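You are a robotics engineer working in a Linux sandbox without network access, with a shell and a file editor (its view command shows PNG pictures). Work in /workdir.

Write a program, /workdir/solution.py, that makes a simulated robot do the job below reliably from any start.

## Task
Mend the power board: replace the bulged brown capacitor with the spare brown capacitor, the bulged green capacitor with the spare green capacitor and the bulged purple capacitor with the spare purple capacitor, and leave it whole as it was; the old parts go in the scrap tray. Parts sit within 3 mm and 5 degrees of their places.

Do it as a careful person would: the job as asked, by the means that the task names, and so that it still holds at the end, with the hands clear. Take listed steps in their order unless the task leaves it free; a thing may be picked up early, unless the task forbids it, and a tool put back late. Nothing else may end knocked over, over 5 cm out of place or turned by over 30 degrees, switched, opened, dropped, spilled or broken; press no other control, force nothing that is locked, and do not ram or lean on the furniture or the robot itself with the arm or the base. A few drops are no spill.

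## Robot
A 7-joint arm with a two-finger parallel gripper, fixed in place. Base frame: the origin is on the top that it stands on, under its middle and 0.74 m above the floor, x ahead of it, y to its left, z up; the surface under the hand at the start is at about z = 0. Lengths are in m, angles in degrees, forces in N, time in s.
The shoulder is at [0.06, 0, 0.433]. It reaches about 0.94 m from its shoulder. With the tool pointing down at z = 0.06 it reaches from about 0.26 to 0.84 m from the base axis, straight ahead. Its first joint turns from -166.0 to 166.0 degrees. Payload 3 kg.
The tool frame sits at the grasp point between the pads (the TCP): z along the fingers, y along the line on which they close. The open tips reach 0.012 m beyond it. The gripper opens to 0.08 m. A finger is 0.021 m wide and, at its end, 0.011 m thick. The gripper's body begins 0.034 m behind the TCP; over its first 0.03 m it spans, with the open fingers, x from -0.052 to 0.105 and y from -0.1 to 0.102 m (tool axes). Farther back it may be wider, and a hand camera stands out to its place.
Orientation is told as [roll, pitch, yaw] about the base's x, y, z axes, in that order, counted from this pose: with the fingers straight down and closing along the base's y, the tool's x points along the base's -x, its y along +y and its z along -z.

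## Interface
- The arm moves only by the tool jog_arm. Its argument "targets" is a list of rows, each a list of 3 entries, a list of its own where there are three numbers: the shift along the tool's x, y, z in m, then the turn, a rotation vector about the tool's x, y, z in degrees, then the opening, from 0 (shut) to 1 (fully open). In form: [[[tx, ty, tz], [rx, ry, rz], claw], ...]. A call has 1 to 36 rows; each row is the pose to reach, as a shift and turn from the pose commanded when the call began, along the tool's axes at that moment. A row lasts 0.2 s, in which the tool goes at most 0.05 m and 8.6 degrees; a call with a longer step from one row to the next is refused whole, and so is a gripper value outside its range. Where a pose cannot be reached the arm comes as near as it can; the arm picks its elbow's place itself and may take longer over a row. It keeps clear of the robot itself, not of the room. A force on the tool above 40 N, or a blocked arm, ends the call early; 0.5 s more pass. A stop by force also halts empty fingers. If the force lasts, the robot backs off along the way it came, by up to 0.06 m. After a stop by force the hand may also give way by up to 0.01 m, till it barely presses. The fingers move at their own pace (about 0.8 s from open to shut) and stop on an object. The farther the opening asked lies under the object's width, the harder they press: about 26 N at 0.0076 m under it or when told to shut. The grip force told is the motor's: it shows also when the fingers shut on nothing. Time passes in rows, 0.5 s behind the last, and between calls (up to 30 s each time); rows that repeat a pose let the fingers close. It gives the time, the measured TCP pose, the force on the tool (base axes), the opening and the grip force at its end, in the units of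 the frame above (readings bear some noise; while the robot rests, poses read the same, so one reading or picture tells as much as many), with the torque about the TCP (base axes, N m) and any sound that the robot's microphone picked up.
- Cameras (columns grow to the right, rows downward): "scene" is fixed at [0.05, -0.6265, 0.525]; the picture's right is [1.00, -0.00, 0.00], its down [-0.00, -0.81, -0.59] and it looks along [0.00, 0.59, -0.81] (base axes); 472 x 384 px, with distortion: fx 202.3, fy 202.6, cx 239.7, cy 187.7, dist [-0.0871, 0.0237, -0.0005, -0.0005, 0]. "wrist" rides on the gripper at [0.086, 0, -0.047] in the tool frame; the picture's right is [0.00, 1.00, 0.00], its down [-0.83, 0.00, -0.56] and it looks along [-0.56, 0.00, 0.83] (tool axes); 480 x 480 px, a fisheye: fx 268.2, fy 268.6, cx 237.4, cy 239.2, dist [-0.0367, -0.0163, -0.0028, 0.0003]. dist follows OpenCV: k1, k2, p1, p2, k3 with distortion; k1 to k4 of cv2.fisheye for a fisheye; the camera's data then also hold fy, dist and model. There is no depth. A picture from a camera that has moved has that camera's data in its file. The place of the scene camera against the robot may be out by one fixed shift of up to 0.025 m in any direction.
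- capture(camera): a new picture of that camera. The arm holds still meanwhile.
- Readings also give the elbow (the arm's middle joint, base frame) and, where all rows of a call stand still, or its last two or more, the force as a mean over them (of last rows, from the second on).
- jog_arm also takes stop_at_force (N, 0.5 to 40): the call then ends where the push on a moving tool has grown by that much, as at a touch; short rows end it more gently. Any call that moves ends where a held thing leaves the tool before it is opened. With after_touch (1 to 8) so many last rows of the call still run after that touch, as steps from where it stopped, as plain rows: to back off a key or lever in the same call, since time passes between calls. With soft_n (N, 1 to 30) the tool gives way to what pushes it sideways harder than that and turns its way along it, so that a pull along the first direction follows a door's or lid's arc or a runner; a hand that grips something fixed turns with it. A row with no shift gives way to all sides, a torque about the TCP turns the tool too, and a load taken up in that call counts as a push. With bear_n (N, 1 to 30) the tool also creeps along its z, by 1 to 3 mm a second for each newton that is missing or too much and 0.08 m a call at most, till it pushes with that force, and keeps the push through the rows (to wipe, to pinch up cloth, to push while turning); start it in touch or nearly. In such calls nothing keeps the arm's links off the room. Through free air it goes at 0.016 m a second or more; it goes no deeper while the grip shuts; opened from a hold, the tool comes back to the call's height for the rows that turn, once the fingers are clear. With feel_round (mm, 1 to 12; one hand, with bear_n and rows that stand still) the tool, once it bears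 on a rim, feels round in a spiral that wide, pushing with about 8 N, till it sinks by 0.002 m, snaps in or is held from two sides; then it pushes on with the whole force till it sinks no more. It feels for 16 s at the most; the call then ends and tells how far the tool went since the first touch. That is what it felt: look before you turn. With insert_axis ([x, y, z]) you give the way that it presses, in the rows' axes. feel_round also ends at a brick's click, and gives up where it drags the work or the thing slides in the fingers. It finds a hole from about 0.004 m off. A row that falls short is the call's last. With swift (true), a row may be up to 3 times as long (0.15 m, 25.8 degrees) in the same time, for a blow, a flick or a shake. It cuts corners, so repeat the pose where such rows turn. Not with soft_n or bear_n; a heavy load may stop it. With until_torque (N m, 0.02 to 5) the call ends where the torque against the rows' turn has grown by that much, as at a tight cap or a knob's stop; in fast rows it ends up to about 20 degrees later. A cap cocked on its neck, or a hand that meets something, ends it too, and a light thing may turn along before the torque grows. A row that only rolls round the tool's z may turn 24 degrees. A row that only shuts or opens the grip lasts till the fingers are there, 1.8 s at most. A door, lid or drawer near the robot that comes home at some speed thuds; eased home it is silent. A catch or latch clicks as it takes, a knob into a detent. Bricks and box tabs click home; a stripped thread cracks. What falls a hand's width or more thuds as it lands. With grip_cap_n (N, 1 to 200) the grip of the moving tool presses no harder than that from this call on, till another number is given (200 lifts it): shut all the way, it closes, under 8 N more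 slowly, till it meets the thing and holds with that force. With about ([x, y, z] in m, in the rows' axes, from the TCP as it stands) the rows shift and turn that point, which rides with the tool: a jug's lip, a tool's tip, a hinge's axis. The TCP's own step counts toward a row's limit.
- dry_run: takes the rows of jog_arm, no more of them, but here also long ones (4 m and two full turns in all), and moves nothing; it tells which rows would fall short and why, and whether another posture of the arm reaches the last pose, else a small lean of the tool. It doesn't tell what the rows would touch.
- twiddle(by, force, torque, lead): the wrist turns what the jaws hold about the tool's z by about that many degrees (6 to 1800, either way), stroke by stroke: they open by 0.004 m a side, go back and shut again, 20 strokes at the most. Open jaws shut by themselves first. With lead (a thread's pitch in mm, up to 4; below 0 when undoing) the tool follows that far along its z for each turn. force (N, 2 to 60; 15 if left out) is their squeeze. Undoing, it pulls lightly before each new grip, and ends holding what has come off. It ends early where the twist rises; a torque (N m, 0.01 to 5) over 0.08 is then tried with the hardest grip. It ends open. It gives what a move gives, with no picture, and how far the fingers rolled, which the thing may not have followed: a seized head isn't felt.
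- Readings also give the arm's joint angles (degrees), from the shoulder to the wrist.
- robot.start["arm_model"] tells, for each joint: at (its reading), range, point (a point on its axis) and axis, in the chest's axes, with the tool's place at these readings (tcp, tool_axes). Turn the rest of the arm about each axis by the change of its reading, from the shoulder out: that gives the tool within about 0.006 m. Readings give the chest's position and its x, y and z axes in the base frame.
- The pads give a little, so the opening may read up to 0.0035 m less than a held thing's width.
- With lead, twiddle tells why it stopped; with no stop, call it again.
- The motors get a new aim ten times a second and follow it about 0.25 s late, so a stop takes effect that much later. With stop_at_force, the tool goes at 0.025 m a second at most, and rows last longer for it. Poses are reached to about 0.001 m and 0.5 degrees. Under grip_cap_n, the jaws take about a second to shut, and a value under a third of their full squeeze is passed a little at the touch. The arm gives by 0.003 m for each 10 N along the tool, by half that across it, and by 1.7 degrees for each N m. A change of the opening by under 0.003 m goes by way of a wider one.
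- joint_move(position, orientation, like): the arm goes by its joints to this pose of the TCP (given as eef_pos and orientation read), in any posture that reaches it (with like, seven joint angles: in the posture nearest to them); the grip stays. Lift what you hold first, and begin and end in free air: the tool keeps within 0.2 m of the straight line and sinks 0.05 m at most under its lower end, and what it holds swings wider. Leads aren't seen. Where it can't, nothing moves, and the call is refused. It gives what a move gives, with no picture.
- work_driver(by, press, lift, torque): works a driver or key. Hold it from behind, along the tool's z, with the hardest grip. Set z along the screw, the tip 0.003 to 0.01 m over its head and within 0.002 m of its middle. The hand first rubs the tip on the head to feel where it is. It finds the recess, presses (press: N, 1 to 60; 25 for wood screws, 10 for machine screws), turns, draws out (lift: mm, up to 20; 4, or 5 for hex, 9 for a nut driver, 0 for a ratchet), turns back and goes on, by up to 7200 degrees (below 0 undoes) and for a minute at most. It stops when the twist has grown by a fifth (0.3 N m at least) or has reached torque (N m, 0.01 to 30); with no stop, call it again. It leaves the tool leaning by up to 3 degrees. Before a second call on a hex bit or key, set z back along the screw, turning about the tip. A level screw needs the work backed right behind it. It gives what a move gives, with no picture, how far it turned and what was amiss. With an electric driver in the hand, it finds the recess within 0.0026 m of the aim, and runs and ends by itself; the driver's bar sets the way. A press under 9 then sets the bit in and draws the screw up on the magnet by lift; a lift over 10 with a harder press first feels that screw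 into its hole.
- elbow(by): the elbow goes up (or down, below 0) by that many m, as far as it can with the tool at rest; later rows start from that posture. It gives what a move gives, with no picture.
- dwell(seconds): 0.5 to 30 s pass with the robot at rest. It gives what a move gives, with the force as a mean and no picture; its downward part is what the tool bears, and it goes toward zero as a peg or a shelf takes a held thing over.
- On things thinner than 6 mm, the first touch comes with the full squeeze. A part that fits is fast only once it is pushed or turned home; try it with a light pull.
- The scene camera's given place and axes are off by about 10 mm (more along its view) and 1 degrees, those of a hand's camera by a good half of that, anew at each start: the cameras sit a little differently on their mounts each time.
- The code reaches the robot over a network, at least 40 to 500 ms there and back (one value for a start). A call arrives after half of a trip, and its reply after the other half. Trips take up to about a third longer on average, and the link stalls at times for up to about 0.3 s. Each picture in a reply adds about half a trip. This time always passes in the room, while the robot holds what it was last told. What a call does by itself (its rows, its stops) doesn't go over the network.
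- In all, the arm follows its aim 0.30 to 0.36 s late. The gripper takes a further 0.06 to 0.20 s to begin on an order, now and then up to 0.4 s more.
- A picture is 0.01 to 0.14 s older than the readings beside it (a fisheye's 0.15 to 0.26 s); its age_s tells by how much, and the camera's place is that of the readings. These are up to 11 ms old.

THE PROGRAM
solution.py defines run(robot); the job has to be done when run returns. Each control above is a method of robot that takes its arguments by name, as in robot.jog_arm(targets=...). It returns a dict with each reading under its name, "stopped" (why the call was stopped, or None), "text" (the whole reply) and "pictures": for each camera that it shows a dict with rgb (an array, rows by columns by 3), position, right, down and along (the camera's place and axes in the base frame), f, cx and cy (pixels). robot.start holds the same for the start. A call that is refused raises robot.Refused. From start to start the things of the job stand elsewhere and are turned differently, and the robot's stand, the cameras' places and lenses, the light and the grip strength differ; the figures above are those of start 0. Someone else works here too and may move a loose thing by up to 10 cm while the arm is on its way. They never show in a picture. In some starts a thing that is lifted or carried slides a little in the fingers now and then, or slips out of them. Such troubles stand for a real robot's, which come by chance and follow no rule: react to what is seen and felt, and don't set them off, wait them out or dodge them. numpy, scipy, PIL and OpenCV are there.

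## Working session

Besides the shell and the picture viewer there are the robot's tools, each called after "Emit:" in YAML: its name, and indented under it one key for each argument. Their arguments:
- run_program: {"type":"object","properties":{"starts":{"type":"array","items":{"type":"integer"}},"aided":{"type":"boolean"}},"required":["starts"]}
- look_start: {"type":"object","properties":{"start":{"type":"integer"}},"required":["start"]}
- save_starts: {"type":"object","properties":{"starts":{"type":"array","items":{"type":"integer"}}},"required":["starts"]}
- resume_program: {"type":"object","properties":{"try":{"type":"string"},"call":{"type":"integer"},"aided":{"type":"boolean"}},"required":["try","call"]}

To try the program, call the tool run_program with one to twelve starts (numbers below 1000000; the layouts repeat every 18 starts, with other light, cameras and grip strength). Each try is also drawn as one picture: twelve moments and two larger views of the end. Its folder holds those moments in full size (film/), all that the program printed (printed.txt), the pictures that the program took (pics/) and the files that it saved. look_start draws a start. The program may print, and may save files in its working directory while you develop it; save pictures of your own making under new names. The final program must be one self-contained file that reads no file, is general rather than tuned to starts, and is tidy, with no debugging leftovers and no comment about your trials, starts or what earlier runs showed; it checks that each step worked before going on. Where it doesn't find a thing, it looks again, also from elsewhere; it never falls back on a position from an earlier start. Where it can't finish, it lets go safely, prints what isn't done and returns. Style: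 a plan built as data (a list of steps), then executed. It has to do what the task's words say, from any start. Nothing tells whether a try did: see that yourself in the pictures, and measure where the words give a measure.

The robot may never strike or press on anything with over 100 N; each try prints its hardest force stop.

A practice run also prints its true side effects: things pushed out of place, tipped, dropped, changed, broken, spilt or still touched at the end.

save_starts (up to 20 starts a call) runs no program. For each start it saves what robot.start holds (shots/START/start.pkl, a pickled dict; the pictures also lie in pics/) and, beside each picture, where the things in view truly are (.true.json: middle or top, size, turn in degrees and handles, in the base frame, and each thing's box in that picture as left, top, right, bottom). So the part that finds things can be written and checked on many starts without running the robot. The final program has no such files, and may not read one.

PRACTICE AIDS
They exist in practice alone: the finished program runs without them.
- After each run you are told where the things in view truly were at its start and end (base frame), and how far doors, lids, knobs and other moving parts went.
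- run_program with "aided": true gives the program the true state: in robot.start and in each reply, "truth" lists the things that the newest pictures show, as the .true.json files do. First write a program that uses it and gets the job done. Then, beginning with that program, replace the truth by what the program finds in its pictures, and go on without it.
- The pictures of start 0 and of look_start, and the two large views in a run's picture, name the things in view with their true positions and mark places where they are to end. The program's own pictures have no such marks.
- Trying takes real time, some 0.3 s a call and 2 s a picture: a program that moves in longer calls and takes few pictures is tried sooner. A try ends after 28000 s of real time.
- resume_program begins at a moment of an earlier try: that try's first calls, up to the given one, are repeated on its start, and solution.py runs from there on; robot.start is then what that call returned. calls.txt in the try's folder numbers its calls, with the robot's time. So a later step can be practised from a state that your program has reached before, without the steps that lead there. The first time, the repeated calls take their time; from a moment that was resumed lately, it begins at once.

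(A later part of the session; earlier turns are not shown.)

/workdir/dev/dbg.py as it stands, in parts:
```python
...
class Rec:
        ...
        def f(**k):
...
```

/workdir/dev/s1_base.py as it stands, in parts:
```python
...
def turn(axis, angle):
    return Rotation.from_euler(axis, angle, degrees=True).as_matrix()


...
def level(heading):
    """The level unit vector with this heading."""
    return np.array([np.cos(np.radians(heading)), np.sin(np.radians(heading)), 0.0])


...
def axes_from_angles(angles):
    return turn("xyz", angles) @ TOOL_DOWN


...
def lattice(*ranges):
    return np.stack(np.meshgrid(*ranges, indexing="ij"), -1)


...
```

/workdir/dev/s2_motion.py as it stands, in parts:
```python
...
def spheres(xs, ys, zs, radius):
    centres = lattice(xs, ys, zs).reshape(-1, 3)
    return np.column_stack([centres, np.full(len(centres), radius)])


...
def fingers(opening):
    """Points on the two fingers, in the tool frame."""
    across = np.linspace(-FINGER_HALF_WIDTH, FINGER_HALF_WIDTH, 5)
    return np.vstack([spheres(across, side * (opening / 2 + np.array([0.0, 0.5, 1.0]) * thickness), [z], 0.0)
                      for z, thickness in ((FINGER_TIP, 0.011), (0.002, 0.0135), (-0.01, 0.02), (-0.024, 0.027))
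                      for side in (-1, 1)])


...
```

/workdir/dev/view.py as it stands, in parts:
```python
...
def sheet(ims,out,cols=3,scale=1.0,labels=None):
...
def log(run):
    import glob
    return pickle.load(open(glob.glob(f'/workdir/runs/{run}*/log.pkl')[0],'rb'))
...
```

Emit:
run_program:
  starts: [10,11,12,13,14,15,16,17]
  aided: true

```text
start 10: the program ran to its end; ended at 70 s after 42 calls; force stops 0; side effects: none; picture: runs/020_start10/film.png
truly, at the start (base frame, m): dead power board middle [0.321, 0.029, 0.031], turned 22.0 degrees; spare brown capacitor middle [0.526, -0.162, 0.009], turned -85.0 degrees; spare green capacitor middle [0.69, -0.095, 0.008], turned -149.0 degrees; spare purple capacitor middle [0.771, -0.044, 0.007], turned -45.0 degrees; bulged brown capacitor middle [0.306, -0.015, 0.045], turned 22.0 degrees; bulged green capacitor middle [0.363, 0.048, 0.041], turned 22.0 degrees; bulged purple capacitor middle [0.409, 0.025, 0.039], turned 22.0 degrees; scrap top [0.598, 0.024, 0.004], turned 168.0 degrees; repair leaflet middle [0.482, 0.296, 0.133], turned -7.0 degrees; dusting brush middle [0.73, 0.283, 0.065], turned 180.0 degrees; orange lead middle [0.216, 0.341, 0.006]; dust blower middle [0.735, 0.213, 0.059], turned 180.0 degrees; orange plug middle [0.216, 0.228, 0.009], turned 0.0 degrees; red lead middle [0.181, 0.341, 0.006]; red plug middle [0.181, 0.228, 0.009], turned 0.0 degrees; screen spray middle [0.8, 0.283, 0.062], turned 0.0 degrees
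truly, at the end (base frame, m): dead power board middle [0.321, 0.029, 0.031], turned 22.0 degrees; spare brown capacitor middle [0.526, -0.162, 0.009], turned -85.0 degrees; spare green capacitor middle [0.69, -0.095, 0.008], turned -149.0 degrees; spare purple capacitor middle [0.771, -0.044, 0.007], turned -45.0 degrees; bulged brown capacitor middle [0.306, -0.015, 0.045], turned 22.0 degrees; bulged green capacitor middle [0.363, 0.048, 0.041], turned 22.0 degrees; bulged purple capacitor middle [0.409, 0.025, 0.039], turned 22.0 degrees; scrap top [0.598, 0.024, 0.004], turned 168.0 degrees; scrap tray middle [0.598, 0.024, 0.014], turned 168.0 degrees; spares tray middle [0.555, -0.097, 0.007], turned 0.0 degrees; dust blower middle [0.735, 0.213, 0.059], turned 180.0 degrees; swab tube middle [0.805, 0.213, 0.047], turned 0.0 degrees; dusting brush middle [0.73, 0.283, 0.065], turned 180.0 degrees; repair leaflet middle [0.482, 0.296, 0.133], turned -7.0 degrees; screen spray middle [0.8, 0.283, 0.062], turned 0.0 degrees; yellow screen cloth middle [0.949, -0.049, 0.019]

start 11: the program ran to its end; ended at 67 s after 42 calls; force stops 0; side effects: none; picture: runs/020_start11/film.png
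truly, at the start (base frame, m): dead power board middle [0.319, 0.103, 0.031], turned -24.0 degrees; spare brown capacitor middle [0.697, 0.046, 0.009], turned 122.0 degrees; spare green capacitor middle [0.669, -0.079, 0.008], turned 161.0 degrees; spare purple capacitor middle [0.348, -0.067, 0.006], turned 156.0 degrees; bulged brown capacitor middle [0.277, 0.082, 0.045], turned -24.0 degrees; bulged green capacitor middle [0.362, 0.087, 0.041], turned -24.0 degrees; bulged purple capacitor middle [0.378, 0.038, 0.039], turned -24.0 degrees; scrap top [0.591, 0.143, 0.004], turned -19.0 degrees; scrap tray middle [0.591, 0.143, 0.014], turned -19.0 degrees; spares tray middle [0.552, -0.025, 0.007], turned -2.0 degrees; repair leaflet middle [0.471, 0.385, 0.133], turned 1.0 degrees; dust blower middle [0.735, 0.313, 0.059], turned 180.0 degrees; dusting brush middle [0.73, 0.383, 0.065], turned 180.0 degrees; swab tube middle [0.805, 0.313, 0.047], turned 0.0 degrees; screen spray middle [0.8, 0.383, 0.062], turned 0.0 degrees
truly, at the end (base frame, m): dead power board middle [0.319, 0.103, 0.031], turned -24.0 degrees; spare brown capacitor middle [0.697, 0.046, 0.009], turned 122.0 degrees; spare green capacitor middle [0.669, -0.079, 0.008], turned 161.0 degrees; spare purple capacitor middle [0.348, -0.067, 0.006], turned 156.0 degrees; bulged brown capacitor middle [0.277, 0.082, 0.045], turned -24.0 degrees; bulged green capacitor middle [0.362, 0.087, 0.041], turned -24.0 degrees; bulged purple capacitor middle [0.378, 0.038, 0.039], turned -24.0 degrees; scrap top [0.591, 0.143, 0.004], turned -19.0 degrees; scrap tray middle [0.591, 0.143, 0.014], turned -19.0 degrees; spares tray middle [0.552, -0.025, 0.007], turned -2.0 degrees; dust blower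 middle [0.735, 0.313, 0.059], turned 180.0 degrees; repair leaflet middle [0.471, 0.385, 0.133], turned 1.0 degrees; dusting brush middle [0.73, 0.383, 0.065], turned 180.0 degrees; swab tube middle [0.805, 0.313, 0.047], turned 0.0 degrees; screen spray middle [0.8, 0.383, 0.062], turned 0.0 degrees; yellow screen cloth middle [0.949, 0.051, 0.019]

start 12: the program ran to its end; ended at 71 s after 44 calls; force stops 0; side effects: none; picture: runs/020_start12/film.png
truly, at the start (base frame, m): dead power board middle [0.276, -0.156, 0.031], turned -77.0 degrees; spare brown capacitor middle [0.419, -0.527, 0.009], turned 133.0 degrees; spare green capacitor middle [0.382, -0.328, 0.023], turned -107.0 degrees; spare purple capacitor middle [0.43, -0.353, 0.006], turned -4.0 degrees; bulged brown capacitor middle [0.234, -0.135, 0.045], turned -77.0 degrees; bulged green capacitor middle [0.289, -0.2, 0.041], turned -77.0 degrees; bulged purple capacitor middle [0.259, -0.242, 0.039], turned -77.0 degrees; scrap top [0.517, -0.274, 0.004], turned -32.0 degrees; spares tray middle [0.395, -0.39, 0.007], turned -45.0 degrees; scrap tray middle [0.517, -0.274, 0.014], turned -32.0 degrees
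truly, at the end (base frame, m): dead power board middle [0.276, -0.156, 0.031], turned -77.0 degrees; spare brown capacitor middle [0.419, -0.527, 0.009], turned 133.0 degrees; spare green capacitor middle [0.382, -0.328, 0.023], turned -107.0 degrees; spare purple capacitor middle [0.43, -0.353, 0.006], turned -4.0 degrees; bulged brown capacitor middle [0.234, -0.135, 0.045], turned -77.0 degrees; bulged green capacitor middle [0.289, -0.2, 0.041], turned -77.0 degrees; bulged purple capacitor middle [0.259, -0.242, 0.039], turned -77.0 degrees; scrap top [0.517, -0.274, 0.004], turned -32.0 degrees; scrap tray middle [0.517, -0.274, 0.014], turned -32.0 degrees; spares tray middle [0.395, -0.39, 0.007], turned -45.0 degrees; dust blower middle [0.741, -0.298, 0.059], turned 135.0 degrees; repair leaflet middle [0.618, -0.059, 0.133], turned -53.0 degrees; dusting brush middle [0.787, -0.245, 0.065], turned 135.0 degrees; swab tube middle [0.791, -0.348, 0.047], turned -45.0 degrees; screen spray middle [0.837, -0.295, 0.062], turned -45.0 degrees; yellow screen cloth middle [0.707, -0.635, 0.019]

start 13: the program ran to its end; ended at 74 s after 41 calls; force stops 0; side effects: none; picture: runs/020_start13/film.png
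truly, at the start (base frame, m): dead power board middle [0.279, 0.171, 0.031], turned 20.0 degrees; spare brown capacitor middle [0.568, 0.404, 0.009], turned -145.0 degrees; spare green capacitor middle [0.568, 0.312, 0.008], turned -129.0 degrees; spare purple capacitor middle [0.618, 0.353, 0.007], turned -176.0 degrees; bulged brown capacitor middle [0.263, 0.127, 0.045], turned 20.0 degrees; bulged green capacitor middle [0.321, 0.189, 0.041], turned 20.0 degrees; bulged purple capacitor middle [0.366, 0.165, 0.039], turned 20.0 degrees; scrap top [0.42, 0.42, 0.004], turned 46.0 degrees; spares tray middle [0.484, 0.293, 0.007], turned 55.0 degrees
truly, at the end (base frame, m): dead power board middle [0.279, 0.171, 0.031], turned 20.0 degrees; spare brown capacitor middle [0.568, 0.404, 0.009], turned -145.0 degrees; spare green capacitor middle [0.568, 0.312, 0.008], turned -129.0 degrees; spare purple capacitor middle [0.618, 0.353, 0.007], turned -176.0 degrees; bulged brown capacitor middle [0.263, 0.127, 0.045], turned 20.0 degrees; bulged green capacitor middle [0.321, 0.189, 0.041], turned 20.0 degrees; bulged purple capacitor middle [0.366, 0.165, 0.039], turned 20.0 degrees; scrap top [0.42, 0.42, 0.004], turned 46.0 degrees; scrap tray middle [0.42, 0.42, 0.014], turned 46.0 degrees; spares tray middle [0.484, 0.293, 0.007], turned 55.0 degrees; dust blower middle [0.404, 0.635, 0.059], turned -135.0 degrees; repair leaflet middle [0.172, 0.492, 0.133], turned 44.0 degrees; dusting brush middle [0.351, 0.681, 0.065], turned -135.0 degrees; swab tube middle [0.454, 0.685, 0.047], turned 45.0 degrees; screen spray middle [0.401, 0.731, 0.062], turned 45.0 degrees; yellow screen cloth middle [0.741, 0.601, 0.019]

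start 14: the program ran to its end; ended at 79 s after 46 calls; force stops 0; side effects: none; picture: runs/020_start14/film.png
truly, at the start (base frame, m): dead power board middle [0.3, -0.01, 0.031], turned -3.0 degrees; spare brown capacitor middle [0.462, -0.148, 0.009], turned -51.0 degrees; spare green capacitor middle [0.474, -0.013, 0.008], turned 94.0 degrees; spare purple capacitor middle [0.538, -0.186, 0.006], turned 48.0 degrees; bulged brown capacitor middle [0.268, -0.044, 0.045], turned -3.0 degrees; bulged green capacitor middle [0.346, -0.011, 0.041], turned -3.0 degrees; bulged purple capacitor middle [0.378, -0.05, 0.039], turned -3.0 degrees; scrap top [0.598, 0.04, 0.004], turned -4.0 degrees; spares tray middle [0.555, -0.097, 0.007], turned 0.0 degrees; scrap tray middle [0.598, 0.04, 0.014], turned -4.0 degrees
truly, at the end (base frame, m): dead power board middle [0.3, -0.01, 0.031], turned -3.0 degrees; spare brown capacitor middle [0.462, -0.148, 0.009], turned -51.0 degrees; spare green capacitor middle [0.474, -0.013, 0.008], turned 94.0 degrees; spare purple capacitor middle [0.538, -0.186, 0.006], turned 48.0 degrees; bulged brown capacitor middle [0.268, -0.044, 0.045], turned -3.0 degrees; bulged green capacitor middle [0.346, -0.011, 0.041], turned -3.0 degrees; bulged purple capacitor middle [0.378, -0.05, 0.039], turned -3.0 degrees; scrap top [0.598, 0.04, 0.004], turned -4.0 degrees; scrap tray middle [0.598, 0.04, 0.014], turned -4.0 degrees; spares tray middle [0.555, -0.097, 0.007], turned 0.0 degrees; dust blower middle [0.735, 0.213, 0.059], turned 180.0 degrees; swab tube middle [0.805, 0.213, 0.047], turned 0.0 degrees; dusting brush middle [0.73, 0.283, 0.065], turned 180.0 degrees; repair leaflet middle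 [0.483, 0.317, 0.133], turned 0.0 degrees; screen spray middle [0.8, 0.283, 0.062], turned 0.0 degrees; yellow screen cloth middle [0.949, -0.049, 0.019]

start 15: the program ran to its end; ended at 67 s after 42 calls; force stops 0; side effects: none; picture: runs/020_start15/film.png
truly, at the start (base frame, m): dead power board middle [0.314, -0.056, 0.031], turned -25.0 degrees; spare brown capacitor middle [0.734, -0.166, 0.009], turned -108.0 degrees; spare green capacitor middle [0.709, -0.091, 0.008], turned 107.0 degrees; spare purple capacitor middle [0.691, -0.048, 0.006], turned 95.0 degrees; bulged brown capacitor middle [0.271, -0.076, 0.045], turned -25.0 degrees; bulged green capacitor middle [0.356, -0.074, 0.041], turned -25.0 degrees; bulged purple capacitor middle [0.371, -0.123, 0.039], turned -25.0 degrees; scrap top [0.604, 0.064, 0.004], turned 21.0 degrees; scrap tray middle [0.604, 0.064, 0.014], turned 21.0 degrees; repair leaflet middle [0.483, 0.292, 0.133], turned -5.0 degrees; spares tray middle [0.611, -0.095, 0.007], turned 14.0 degrees; dust blower middle [0.735, 0.213, 0.059], turned 180.0 degrees; dusting brush middle [0.73, 0.283, 0.065], turned 180.0 degrees; orange plug middle [0.216, 0.228, 0.009], turned 0.0 degrees
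truly, at the end (base frame, m): dead power board middle [0.314, -0.056, 0.031], turned -25.0 degrees; spare brown capacitor middle [0.734, -0.166, 0.009], turned -108.0 degrees; spare green capacitor middle [0.709, -0.091, 0.008], turned 107.0 degrees; spare purple capacitor middle [0.691, -0.048, 0.006], turned 95.0 degrees; bulged brown capacitor middle [0.271, -0.076, 0.045], turned -25.0 degrees; bulged green capacitor middle [0.356, -0.074, 0.041], turned -25.0 degrees; bulged purple capacitor middle [0.371, -0.123, 0.039], turned -25.0 degrees; scrap top [0.604, 0.064, 0.004], turned 21.0 degrees; scrap tray middle [0.604, 0.064, 0.014], turned 21.0 degrees; spares tray middle [0.611, -0.095, 0.007], turned 14.0 degrees; dust blower middle [0.735, 0.213, 0.059], turned 180.0 degrees; swab tube middle [0.805, 0.213, 0.047], turned 0.0 degrees; dusting brush middle [0.73, 0.283, 0.065], turned 180.0 degrees; repair leaflet middle [0.483, 0.292, 0.133], turned -5.0 degrees; screen spray middle [0.8, 0.283, 0.062], turned 0.0 degrees; yellow screen cloth middle [0.949, -0.049, 0.019]

start 16: the program ran to its end; ended at 77 s after 42 calls; force stops 0; side effects: none; picture: runs/020_start16/film.png
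truly, at the start (base frame, m): dead power board middle [0.32, 0.073, 0.031], turned 26.0 degrees; spare brown capacitor middle [0.586, -0.065, 0.009], turned 69.0 degrees; spare green capacitor middle [0.644, -0.08, 0.008], turned 179.0 degrees; spare purple capacitor middle [0.665, 0.044, 0.006], turned 85.0 degrees; bulged brown capacitor middle [0.309, 0.027, 0.045], turned 26.0 degrees; bulged green capacitor middle [0.36, 0.095, 0.041], turned 26.0 degrees; bulged purple capacitor middle [0.407, 0.076, 0.039], turned 26.0 degrees; scrap top [0.583, 0.174, 0.004], turned 13.0 degrees; repair leaflet middle [0.475, 0.384, 0.133], turned 6.0 degrees; scrap tray middle [0.583, 0.174, 0.014], turned 13.0 degrees; spares tray middle [0.558, 0.023, 0.007], turned -1.0 degrees; dust blower middle [0.735, 0.313, 0.059], turned 180.0 degrees; dusting brush middle [0.73, 0.383, 0.065], turned 180.0 degrees; swab tube middle [0.805, 0.313, 0.047], turned 0.0 degrees; screen spray middle [0.8, 0.383, 0.062], turned 0.0 degrees
truly, at the end (base frame, m): dead power board middle [0.32, 0.073, 0.031], turned 26.0 degrees; spare brown capacitor middle [0.586, -0.065, 0.009], turned 69.0 degrees; spare green capacitor middle [0.644, -0.08, 0.008], turned 179.0 degrees; spare purple capacitor middle [0.665, 0.044, 0.006], turned 85.0 degrees; bulged brown capacitor middle [0.309, 0.027, 0.045], turned 26.0 degrees; bulged green capacitor middle [0.36, 0.095, 0.041], turned 26.0 degrees; bulged purple capacitor middle [0.407, 0.076, 0.039], turned 26.0 degrees; scrap top [0.583, 0.174, 0.004], turned 13.0 degrees; scrap tray middle [0.583, 0.174, 0.014], turned 13.0 degrees; spares tray middle [0.558, 0.023, 0.007], turned -1.0 degrees; dust blower middle [0.735, 0.313, 0.059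], turned 180.0 degrees; repair leaflet middle [0.475, 0.384, 0.133], turned 6.0 degrees; dusting brush middle [0.73, 0.383, 0.065], turned 180.0 degrees; swab tube middle [0.805, 0.313, 0.047], turned 0.0 degrees; screen spray middle [0.8, 0.383, 0.062], turned 0.0 degrees; yellow screen cloth middle [0.949, 0.051, 0.019]

start 17: the program ran to its end; ended at 66 s after 40 calls; force stops 0; side effects: none; picture: runs/020_start17/film.png
truly, at the start (base frame, m): dead power board middle [0.212, -0.204, 0.031], turned -79.0 degrees; spare brown capacitor middle [0.391, -0.57, 0.009], turned -104.0 degrees; spare green capacitor middle [0.253, -0.388, 0.008], turned 74.0 degrees; spare purple capacitor middle [0.284, -0.499, 0.006], turned 77.0 degrees; bulged brown capacitor middle [0.171, -0.181, 0.045], turned -79.0 degrees; bulged green capacitor middle [0.223, -0.248, 0.041], turned -79.0 degrees; bulged purple capacitor middle [0.192, -0.289, 0.039], turned -79.0 degrees; scrap top [0.464, -0.371, 0.004], turned -41.0 degrees; repair leaflet middle [0.557, -0.123, 0.133], turned -40.0 degrees; orange plug middle [0.314, 0.008, 0.009], turned -45.0 degrees; orange lead middle [0.394, 0.088, 0.006]; red plug middle [0.289, 0.033, 0.009], turned -45.0 degrees; red lead middle [0.369, 0.113, 0.006]; purple plug middle [0.264, 0.058, 0.009], turned -45.0 degrees; purple lead middle [0.344, 0.138, 0.006]; orange plug middle [0.474, 0.168, 0.009], turned -45.0 degrees
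truly, at the end (base frame, m): dead power board middle [0.212, -0.204, 0.031], turned -79.0 degrees; spare brown capacitor middle [0.391, -0.57, 0.009], turned -104.0 degrees; spare green capacitor middle [0.253, -0.388, 0.008], turned 74.0 degrees; spare purple capacitor middle [0.284, -0.499, 0.006], turned 77.0 degrees; bulged brown capacitor middle [0.171, -0.181, 0.045], turned -79.0 degrees; bulged green capacitor middle [0.223, -0.248, 0.041], turned -79.0 degrees; bulged purple capacitor middle [0.192, -0.289, 0.039], turned -79.0 degrees; scrap top [0.464, -0.371, 0.004], turned -41.0 degrees; scrap tray middle [0.464, -0.371, 0.014], turned -41.0 degrees; spares tray middle [0.35, -0.45, 0.007], turned -46.0 degrees; dust blower middle [0.67, -0.369, 0.059], turned 135.0 degrees; swab tube middle [0.72, -0.419, 0.047], turned -45.0 degrees; dusting brush middle [0.716, -0.316, 0.065], turned 135.0 degrees; repair leaflet middle [0.557, -0.123, 0.133], turned -40.0 degrees; screen spray middle [0.766, -0.366, 0.062], turned -45.0 degrees; yellow screen cloth middle [0.637, -0.706, 0.019]
```

```bash
cd /workdir/dev; cat > s3_picture.py <<'E'
# --------------------------------------------------------------------------- pictures

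MAT_COLOUR = np.array([66.0, 97.0, 118.0])


def tint_of(colours):
    """Red and blue against green, on a log scale: what stays the same in light and shade."""
    logs = np.log(np.maximum(colours, 0) + 2.0)
    return logs[..., [0, 2]] - logs[..., 1:2]


class Camera:
    """A camera's lens, its colour cast and its pose on what carries it."""

    def __init__(self, data, carrier=(np.zeros(3), np.eye(3))):
        self.focal, self.middle = np.array([data["f"], data["fy"]]), np.array([data["cx"], data["cy"]])
        self.distortion, self.fisheye = np.array(data["dist"], float), data["model"] == "fisheye"
        axes = Rotation.from_matrix(np.column_stack([data["right"], data["down"], data["along"]])).as_matrix()
        self.offset, self.axes = carrier[1].T @ (data["position"] - carrier[0]), carrier[1].T @ axes
        self.gain = None

    def pixels(self, points):
        """Where points given in the camera's own frame show."""
        sideways = np.hypot(points[..., 0], points[..., 1]) + 1e-12
        angle = np.arctan2(sideways, points[..., 2])
        if self.fisheye:
            radius = angle * np.polyval([*self.distortion[::-1], 1], np.minimum(angle, 1.3) ** 2)
        else:
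            plain = np.tan(np.minimum(angle, 1.4))
            radius = plain * np.polyval([*self.distortion[[1, 0]], 1], np.minimum(plain, 1.7) ** 2)
        return points[..., :2] * (radius / sideways)[..., None] * self.focal + self.middle

    def rays(self, pixels):
        """The directions, in the camera's own frame, that pixels look along."""
        angles = np.linspace(0, 1.25, 400)
        radii = (self.pixels(np.column_stack([np.sin(angles), 0 * angles, np.cos(angles)])) - self.middle)[:, 0]
        flat = (pixels - self.middle) / self.focal
        radius = np.linalg.norm(flat, axis=-1, keepdims=True) + 1e-12
        angle = np.interp(radius, radii / self.focal[0], angles)
        return np.concatenate([flat / radius * np.sin(angle), np.cos(angle)], -1)

    def balance(self, rgb):
        """Take out the colour cast, which the first picture with enough of the blue mat in it tells."""
        if self.gain is None:
            tint = tint_of(rgb)
            bluish = (tint[..., 0] < -0.12) & (tint[..., 1] - tint[..., 0] > 0.25) & (rgb[..., 1] > 35)
            if bluish.mean() < 0.01:
                return rgb
            red, blue = np.exp(tint_of(MAT_COLOUR) - np.median(tint[bluish], axis=0))
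            self.gain = np.array([red, 1, blue], np.float32)
        return rgb * self.gain


class Picture:
    """A picture, with the tool's pose and the opening of the jaws if it is the hand camera's."""

    def __init__(self, rgb, camera, carrier=(np.zeros(3), np.eye(3)), opening=None):
        self.camera, self.carrier = camera, carrier
        self.rgb = camera.balance(np.asarray(rgb, np.float32))
        self.smooth = cv2.GaussianBlur(self.rgb, (0, 0), 0.7)
        self.tint, self.light = tint_of(self.smooth).astype(np.float32), self.smooth.max(-1)
        self.grid = lattice(np.arange(rgb.shape[0]), np.arange(rgb.shape[1]))[..., ::-1]
        self.clear = np.ones(rgb.shape[:2], bool) if opening is None else self.beside_hand(opening)

    def beside_hand(self, opening):
        """The pixels that neither the rim of the lens nor the hand takes."""
        hidden = (np.linalg.norm(self.grid - self.camera.middle, axis=-1) > 1.0 * self.camera.focal[0]).astype(np.uint8)
        finger = fingers(opening)[:, :3]
        for side in (-1, 1):
            for depth in (0.01, 0.0, -0.02):
                part = finger[(finger[:, 1] * side > 0) & (np.abs(finger[:, 2] - depth + 0.002) < 0.0125)]
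                cv2.fillConvexPoly(hidden, cv2.convexHull(self.pixels_on_tool(part).astype(np.int32)), 1)
        front = self.pixels_on_tool(spheres([0.018], np.linspace(-0.11, 0.11, 21), [-0.031], 0)[:, :3])
        cv2.fillPoly(hidden, [np.vstack([front, [[1000, 1000], [-500, 1000]]]).astype(np.int32)], 1)
        return cv2.dilate(hidden, np.ones((9, 9), np.uint8)) == 0

    @property
    def position(self):
        return self.carrier[0] + self.carrier[1] @ self.camera.offset

    @property
    def axes(self):
        return self.carrier[1] @ self.camera.axes

    def pixels(self, points):
        return self.camera.pixels((points - self.position) @ self.axes)

    def pixels_on_tool(self, points):
        return self.camera.pixels((points - self.camera.offset) @ self.camera.axes)

    def on_plane(self, pixels, z):
        """The points at height z that the pixels show; far away for those that look too level."""
        rays = self.camera.rays(pixels) @ self.axes.T
        return self.position + rays * (z - self.position[2]) / np.minimum(rays[..., 2:], -1e-3)

    @staticmethod
    def read(image, pixels):
        """The values of an image at any pixel positions; 0 outside it."""
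        flat = pixels.reshape(-1, 2).astype(np.float32)
        rows = np.pad(flat, ((0, -len(flat) % 1000), (0, 0))).reshape(-1, 1000, 2)
        values = cv2.remap(np.asarray(image, np.float32), rows, None, cv2.INTER_LINEAR)
        return values.reshape((-1,) + image.shape[2:])[:len(flat)].reshape(pixels.shape[:-1] + image.shape[2:])

    def sample(self, image, points):
        return self.read(image, self.pixels(points))

    def shows(self, points):
        return self.sample(self.clear, points) > 0.99


E
cat > data.py <<'E'
import glob,pickle,os
exec(''.join(open(f'/workdir/dev/{f}').read() for f in sorted(os.listdir('/workdir/dev')) if f[0]=='s' and f[1].isdigit() and f.endswith('.py')))
from view import sheet,log
np.set_printoptions(precision=3,suppress=True,linewidth=170)
def pose_of(o): return np.array(o['eef_pos']),axes_from_angles(o['orientation'])
class D:
    def __init__(s,n=None,run=None):
        L=log(run or (f'018_start{n}' if n<2 else f'019_start{n}' if n<10 else f'020_start{n}')+'/'); s.L=L; st=s.start=L[0][2]
        s.cam=Camera(st['pictures']['wrist'],pose_of(st)); s.scam=Camera(st['pictures']['scene']); s.scene=Picture(st['pictures']['scene']['rgb'],s.scam)
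        s.P={}; s.all=[]; last=st
        for i,(c,k,o) in enumerate(L):
            if c=='T': s.T=o; s.th=k['th']
            elif c=='capture' and 'wrist' in o['pictures']:
                p=Picture(o['pictures']['wrist']['rgb'],s.cam,pose_of(last),last['opening']); p.i=i; p.truth={t['name']:t for t in o.get('truth') or []}; p.raw=o['pictures']['wrist']['rgb']; s.P.setdefault(k.get('name'),[]).append(p); s.all.append(p)
            elif isinstance(o,dict) and 'eef_pos' in o: last=o
def u8(x): return np.clip(x,0,255).astype(np.uint8)
E
cat > t.py <<'E'
from data import *
ims=[];ms=[]
for n in range(18):
    d=D(n); G=lattice(np.arange(0.45,-0.33,-0.0028),np.arange(-0.1,1.0,0.0028),[0])[:,:,0][...,[1,0,2]]@turn('z',d.th).T
    acc=0;w=1e-9
    for p in d.P['survey']:
        k=p.shows(G)*((p.position[2])/np.linalg.norm(G-p.position,axis=-1))**30; acc=acc+p.sample(p.rgb,G)*k[...,None]; w=w+k
    ims.append(u8(acc/w[...,None])); print(n,d.th,d.cam.gain,d.scam.gain,end=' | ')
    p=d.P['board'][1]; ms.append(u8(p.rgb*(0.5+0.5*p.clear[...,None])))
sheet(ims,'../v/a.png',cols=5,labels=list(range(18))); sheet(ms,'../v/b.png',cols=6,scale=0.65,labels=list(range(18)))
E
python3 t.py
```

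```text
Traceback (most recent call last):
  File "/workdir/dev/t.py", line 4, in <module>
    d=D(n); G=lattice(np.arange(0.45,-0.33,-0.0028),np.arange(-0.1,1.0,0.0028),[0])[:,:,0][...,[1,0,2]]@turn('z',d.th).T
  File "/workdir/dev/data.py", line 8, in __init__
    L=log(run or (f'018_start{n}' if n<2 else f'019_start{n}' if n<10 else f'020_start{n}')+'/'); s.L=L; st=s.start=L[0][2]
  File "/workdir/dev/view.py", line 20, in log
    return pickle.load(open(glob.glob(f'/workdir/runs/{run}*/log.pkl')[0],'rb'))
                            ~~~~~~~~~~~~~~~~~~~~~~~~~~~~~~~~~~~~~~~~~~^^^
IndexError: list index out of range
```

View /workdir/v/a.png

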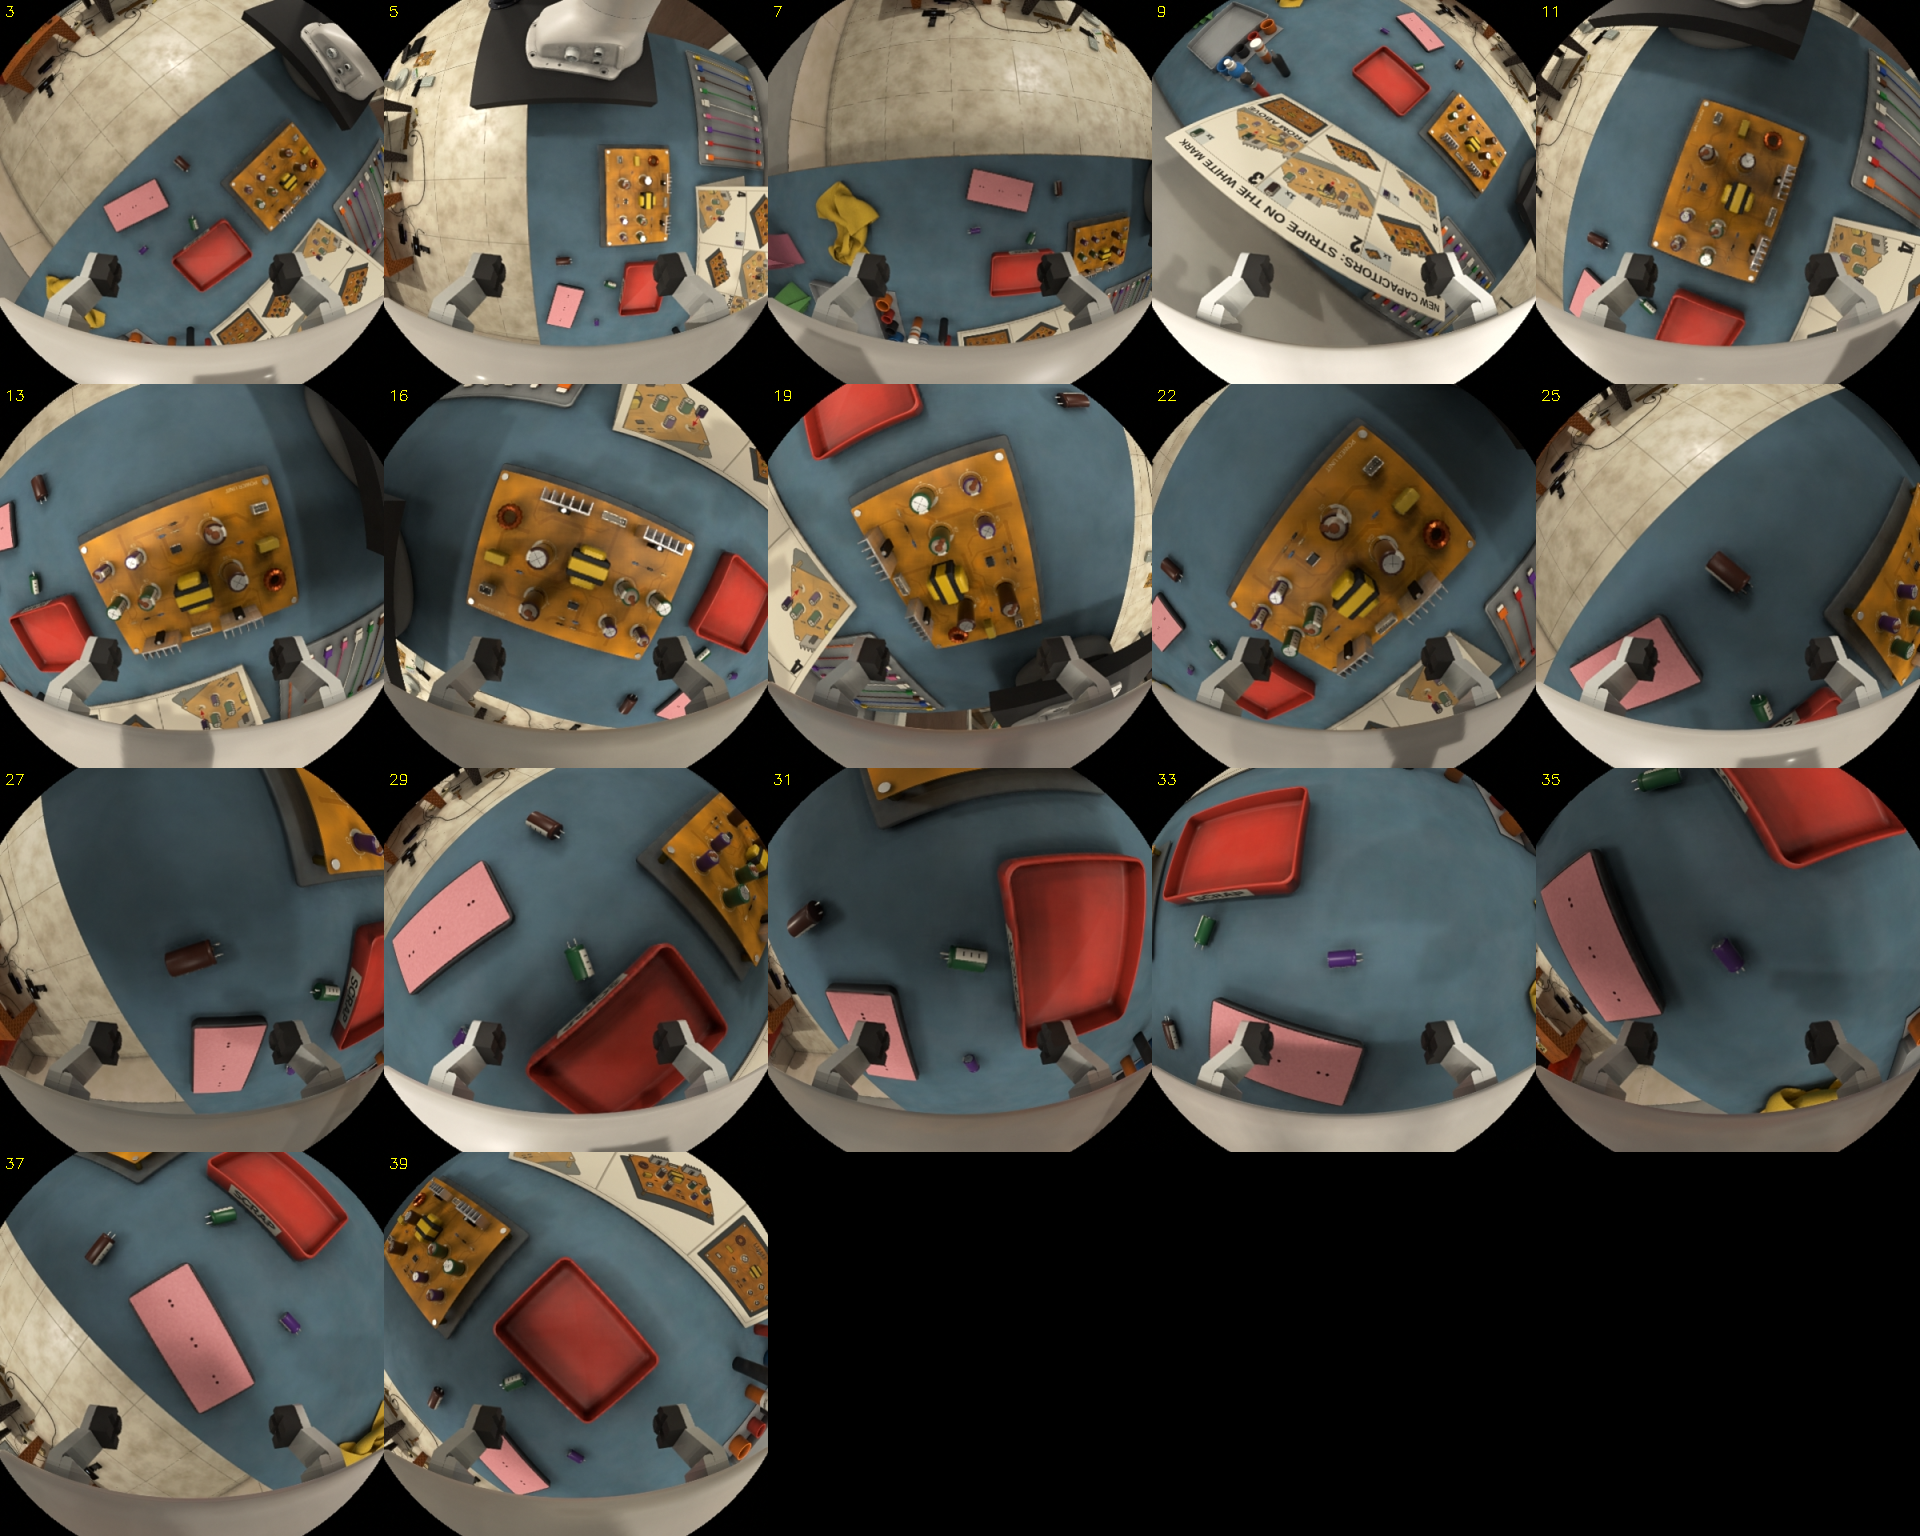

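View /workdir/v/b.png

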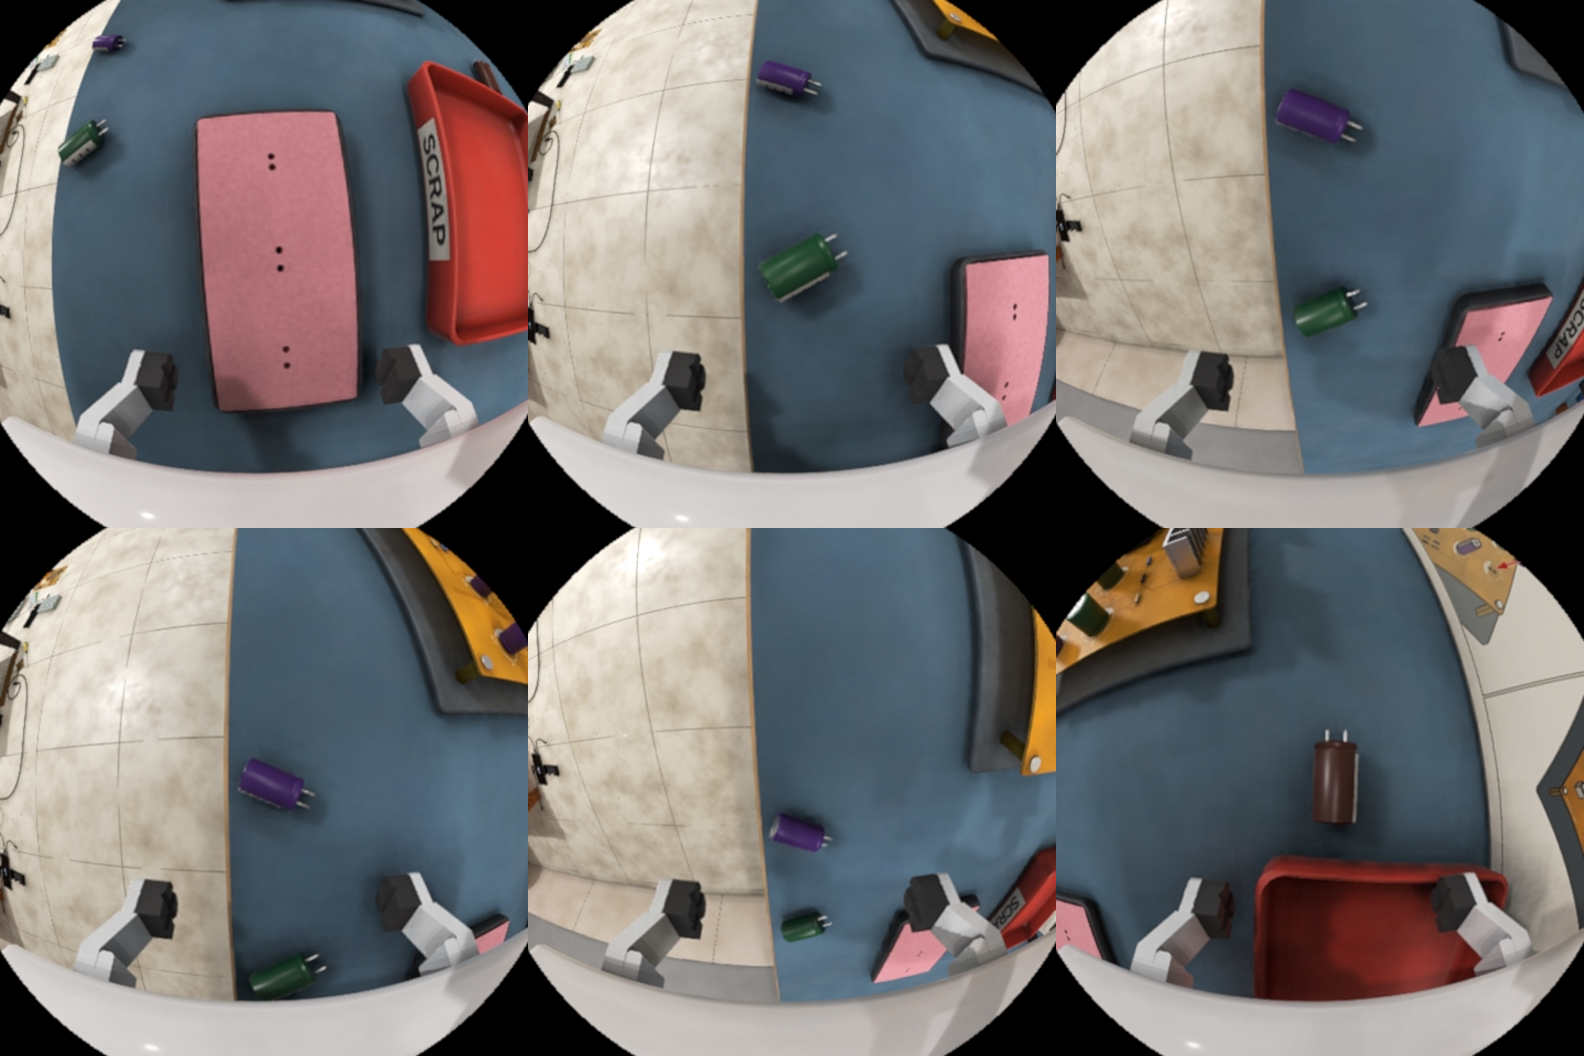

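```bash
cd /workdir/dev; sed -i "s#return pickle.load(open(glob.glob(f'/workdir/runs/{run}\*/log.pkl')\[0\],'rb'))#return pickle.load(open((glob.glob(f'/workdir/runs/{run}/log.pkl')+glob.glob(f'/workdir/runs/{run}*/log.pkl'))[0],'rb'))#" view.py; python3 t.py
```

```text
0 -90 [0.856 1.    1.145] [0.861 1.    1.145] | 1 45 [0.861 1.    1.163] [0.874 1.    1.121] | 2 0 [0.887 1.    1.096] [0.877 1.    1.118] | 3 -45 [0.837 1.    1.136] [0.85  1.    1.145] | 4 0 [0.867 1.    1.056] [0.873 1.    1.047] | 5 0 [0.916 1.    1.089] [0.867 1.    1.118] | 6 0 [0.854 1.    1.082] [0.874 1.    1.062] | 7 0 [0.877 1.    1.087] [0.885 1.    1.088] | 8 0 [0.859 1.    1.13 ] [0.84  1.    1.144] | 9 0 [0.89  1.    1.128] [0.855 1.    1.147] | 10 0 [0.849 1.    1.026] [0.943 1.    0.986] | 11 0 [0.864 1.    1.07 ] [0.878 1.    1.081] | 12 -45 [0.862 1.    1.116] [0.838 1.    1.14 ] | 13 45 [0.886 1.    1.077] [0.882 1.    1.085] | 14 0 [0.848 1.    1.144] [0.831 1.    1.126] | 15 0 None [0.847 1.    1.152] | 16 0 [0.854 1.    1.112] [0.884 1.    1.065] | 17 -45 [0.887 1.    1.051] [0.916 1.    1.085] | 
```

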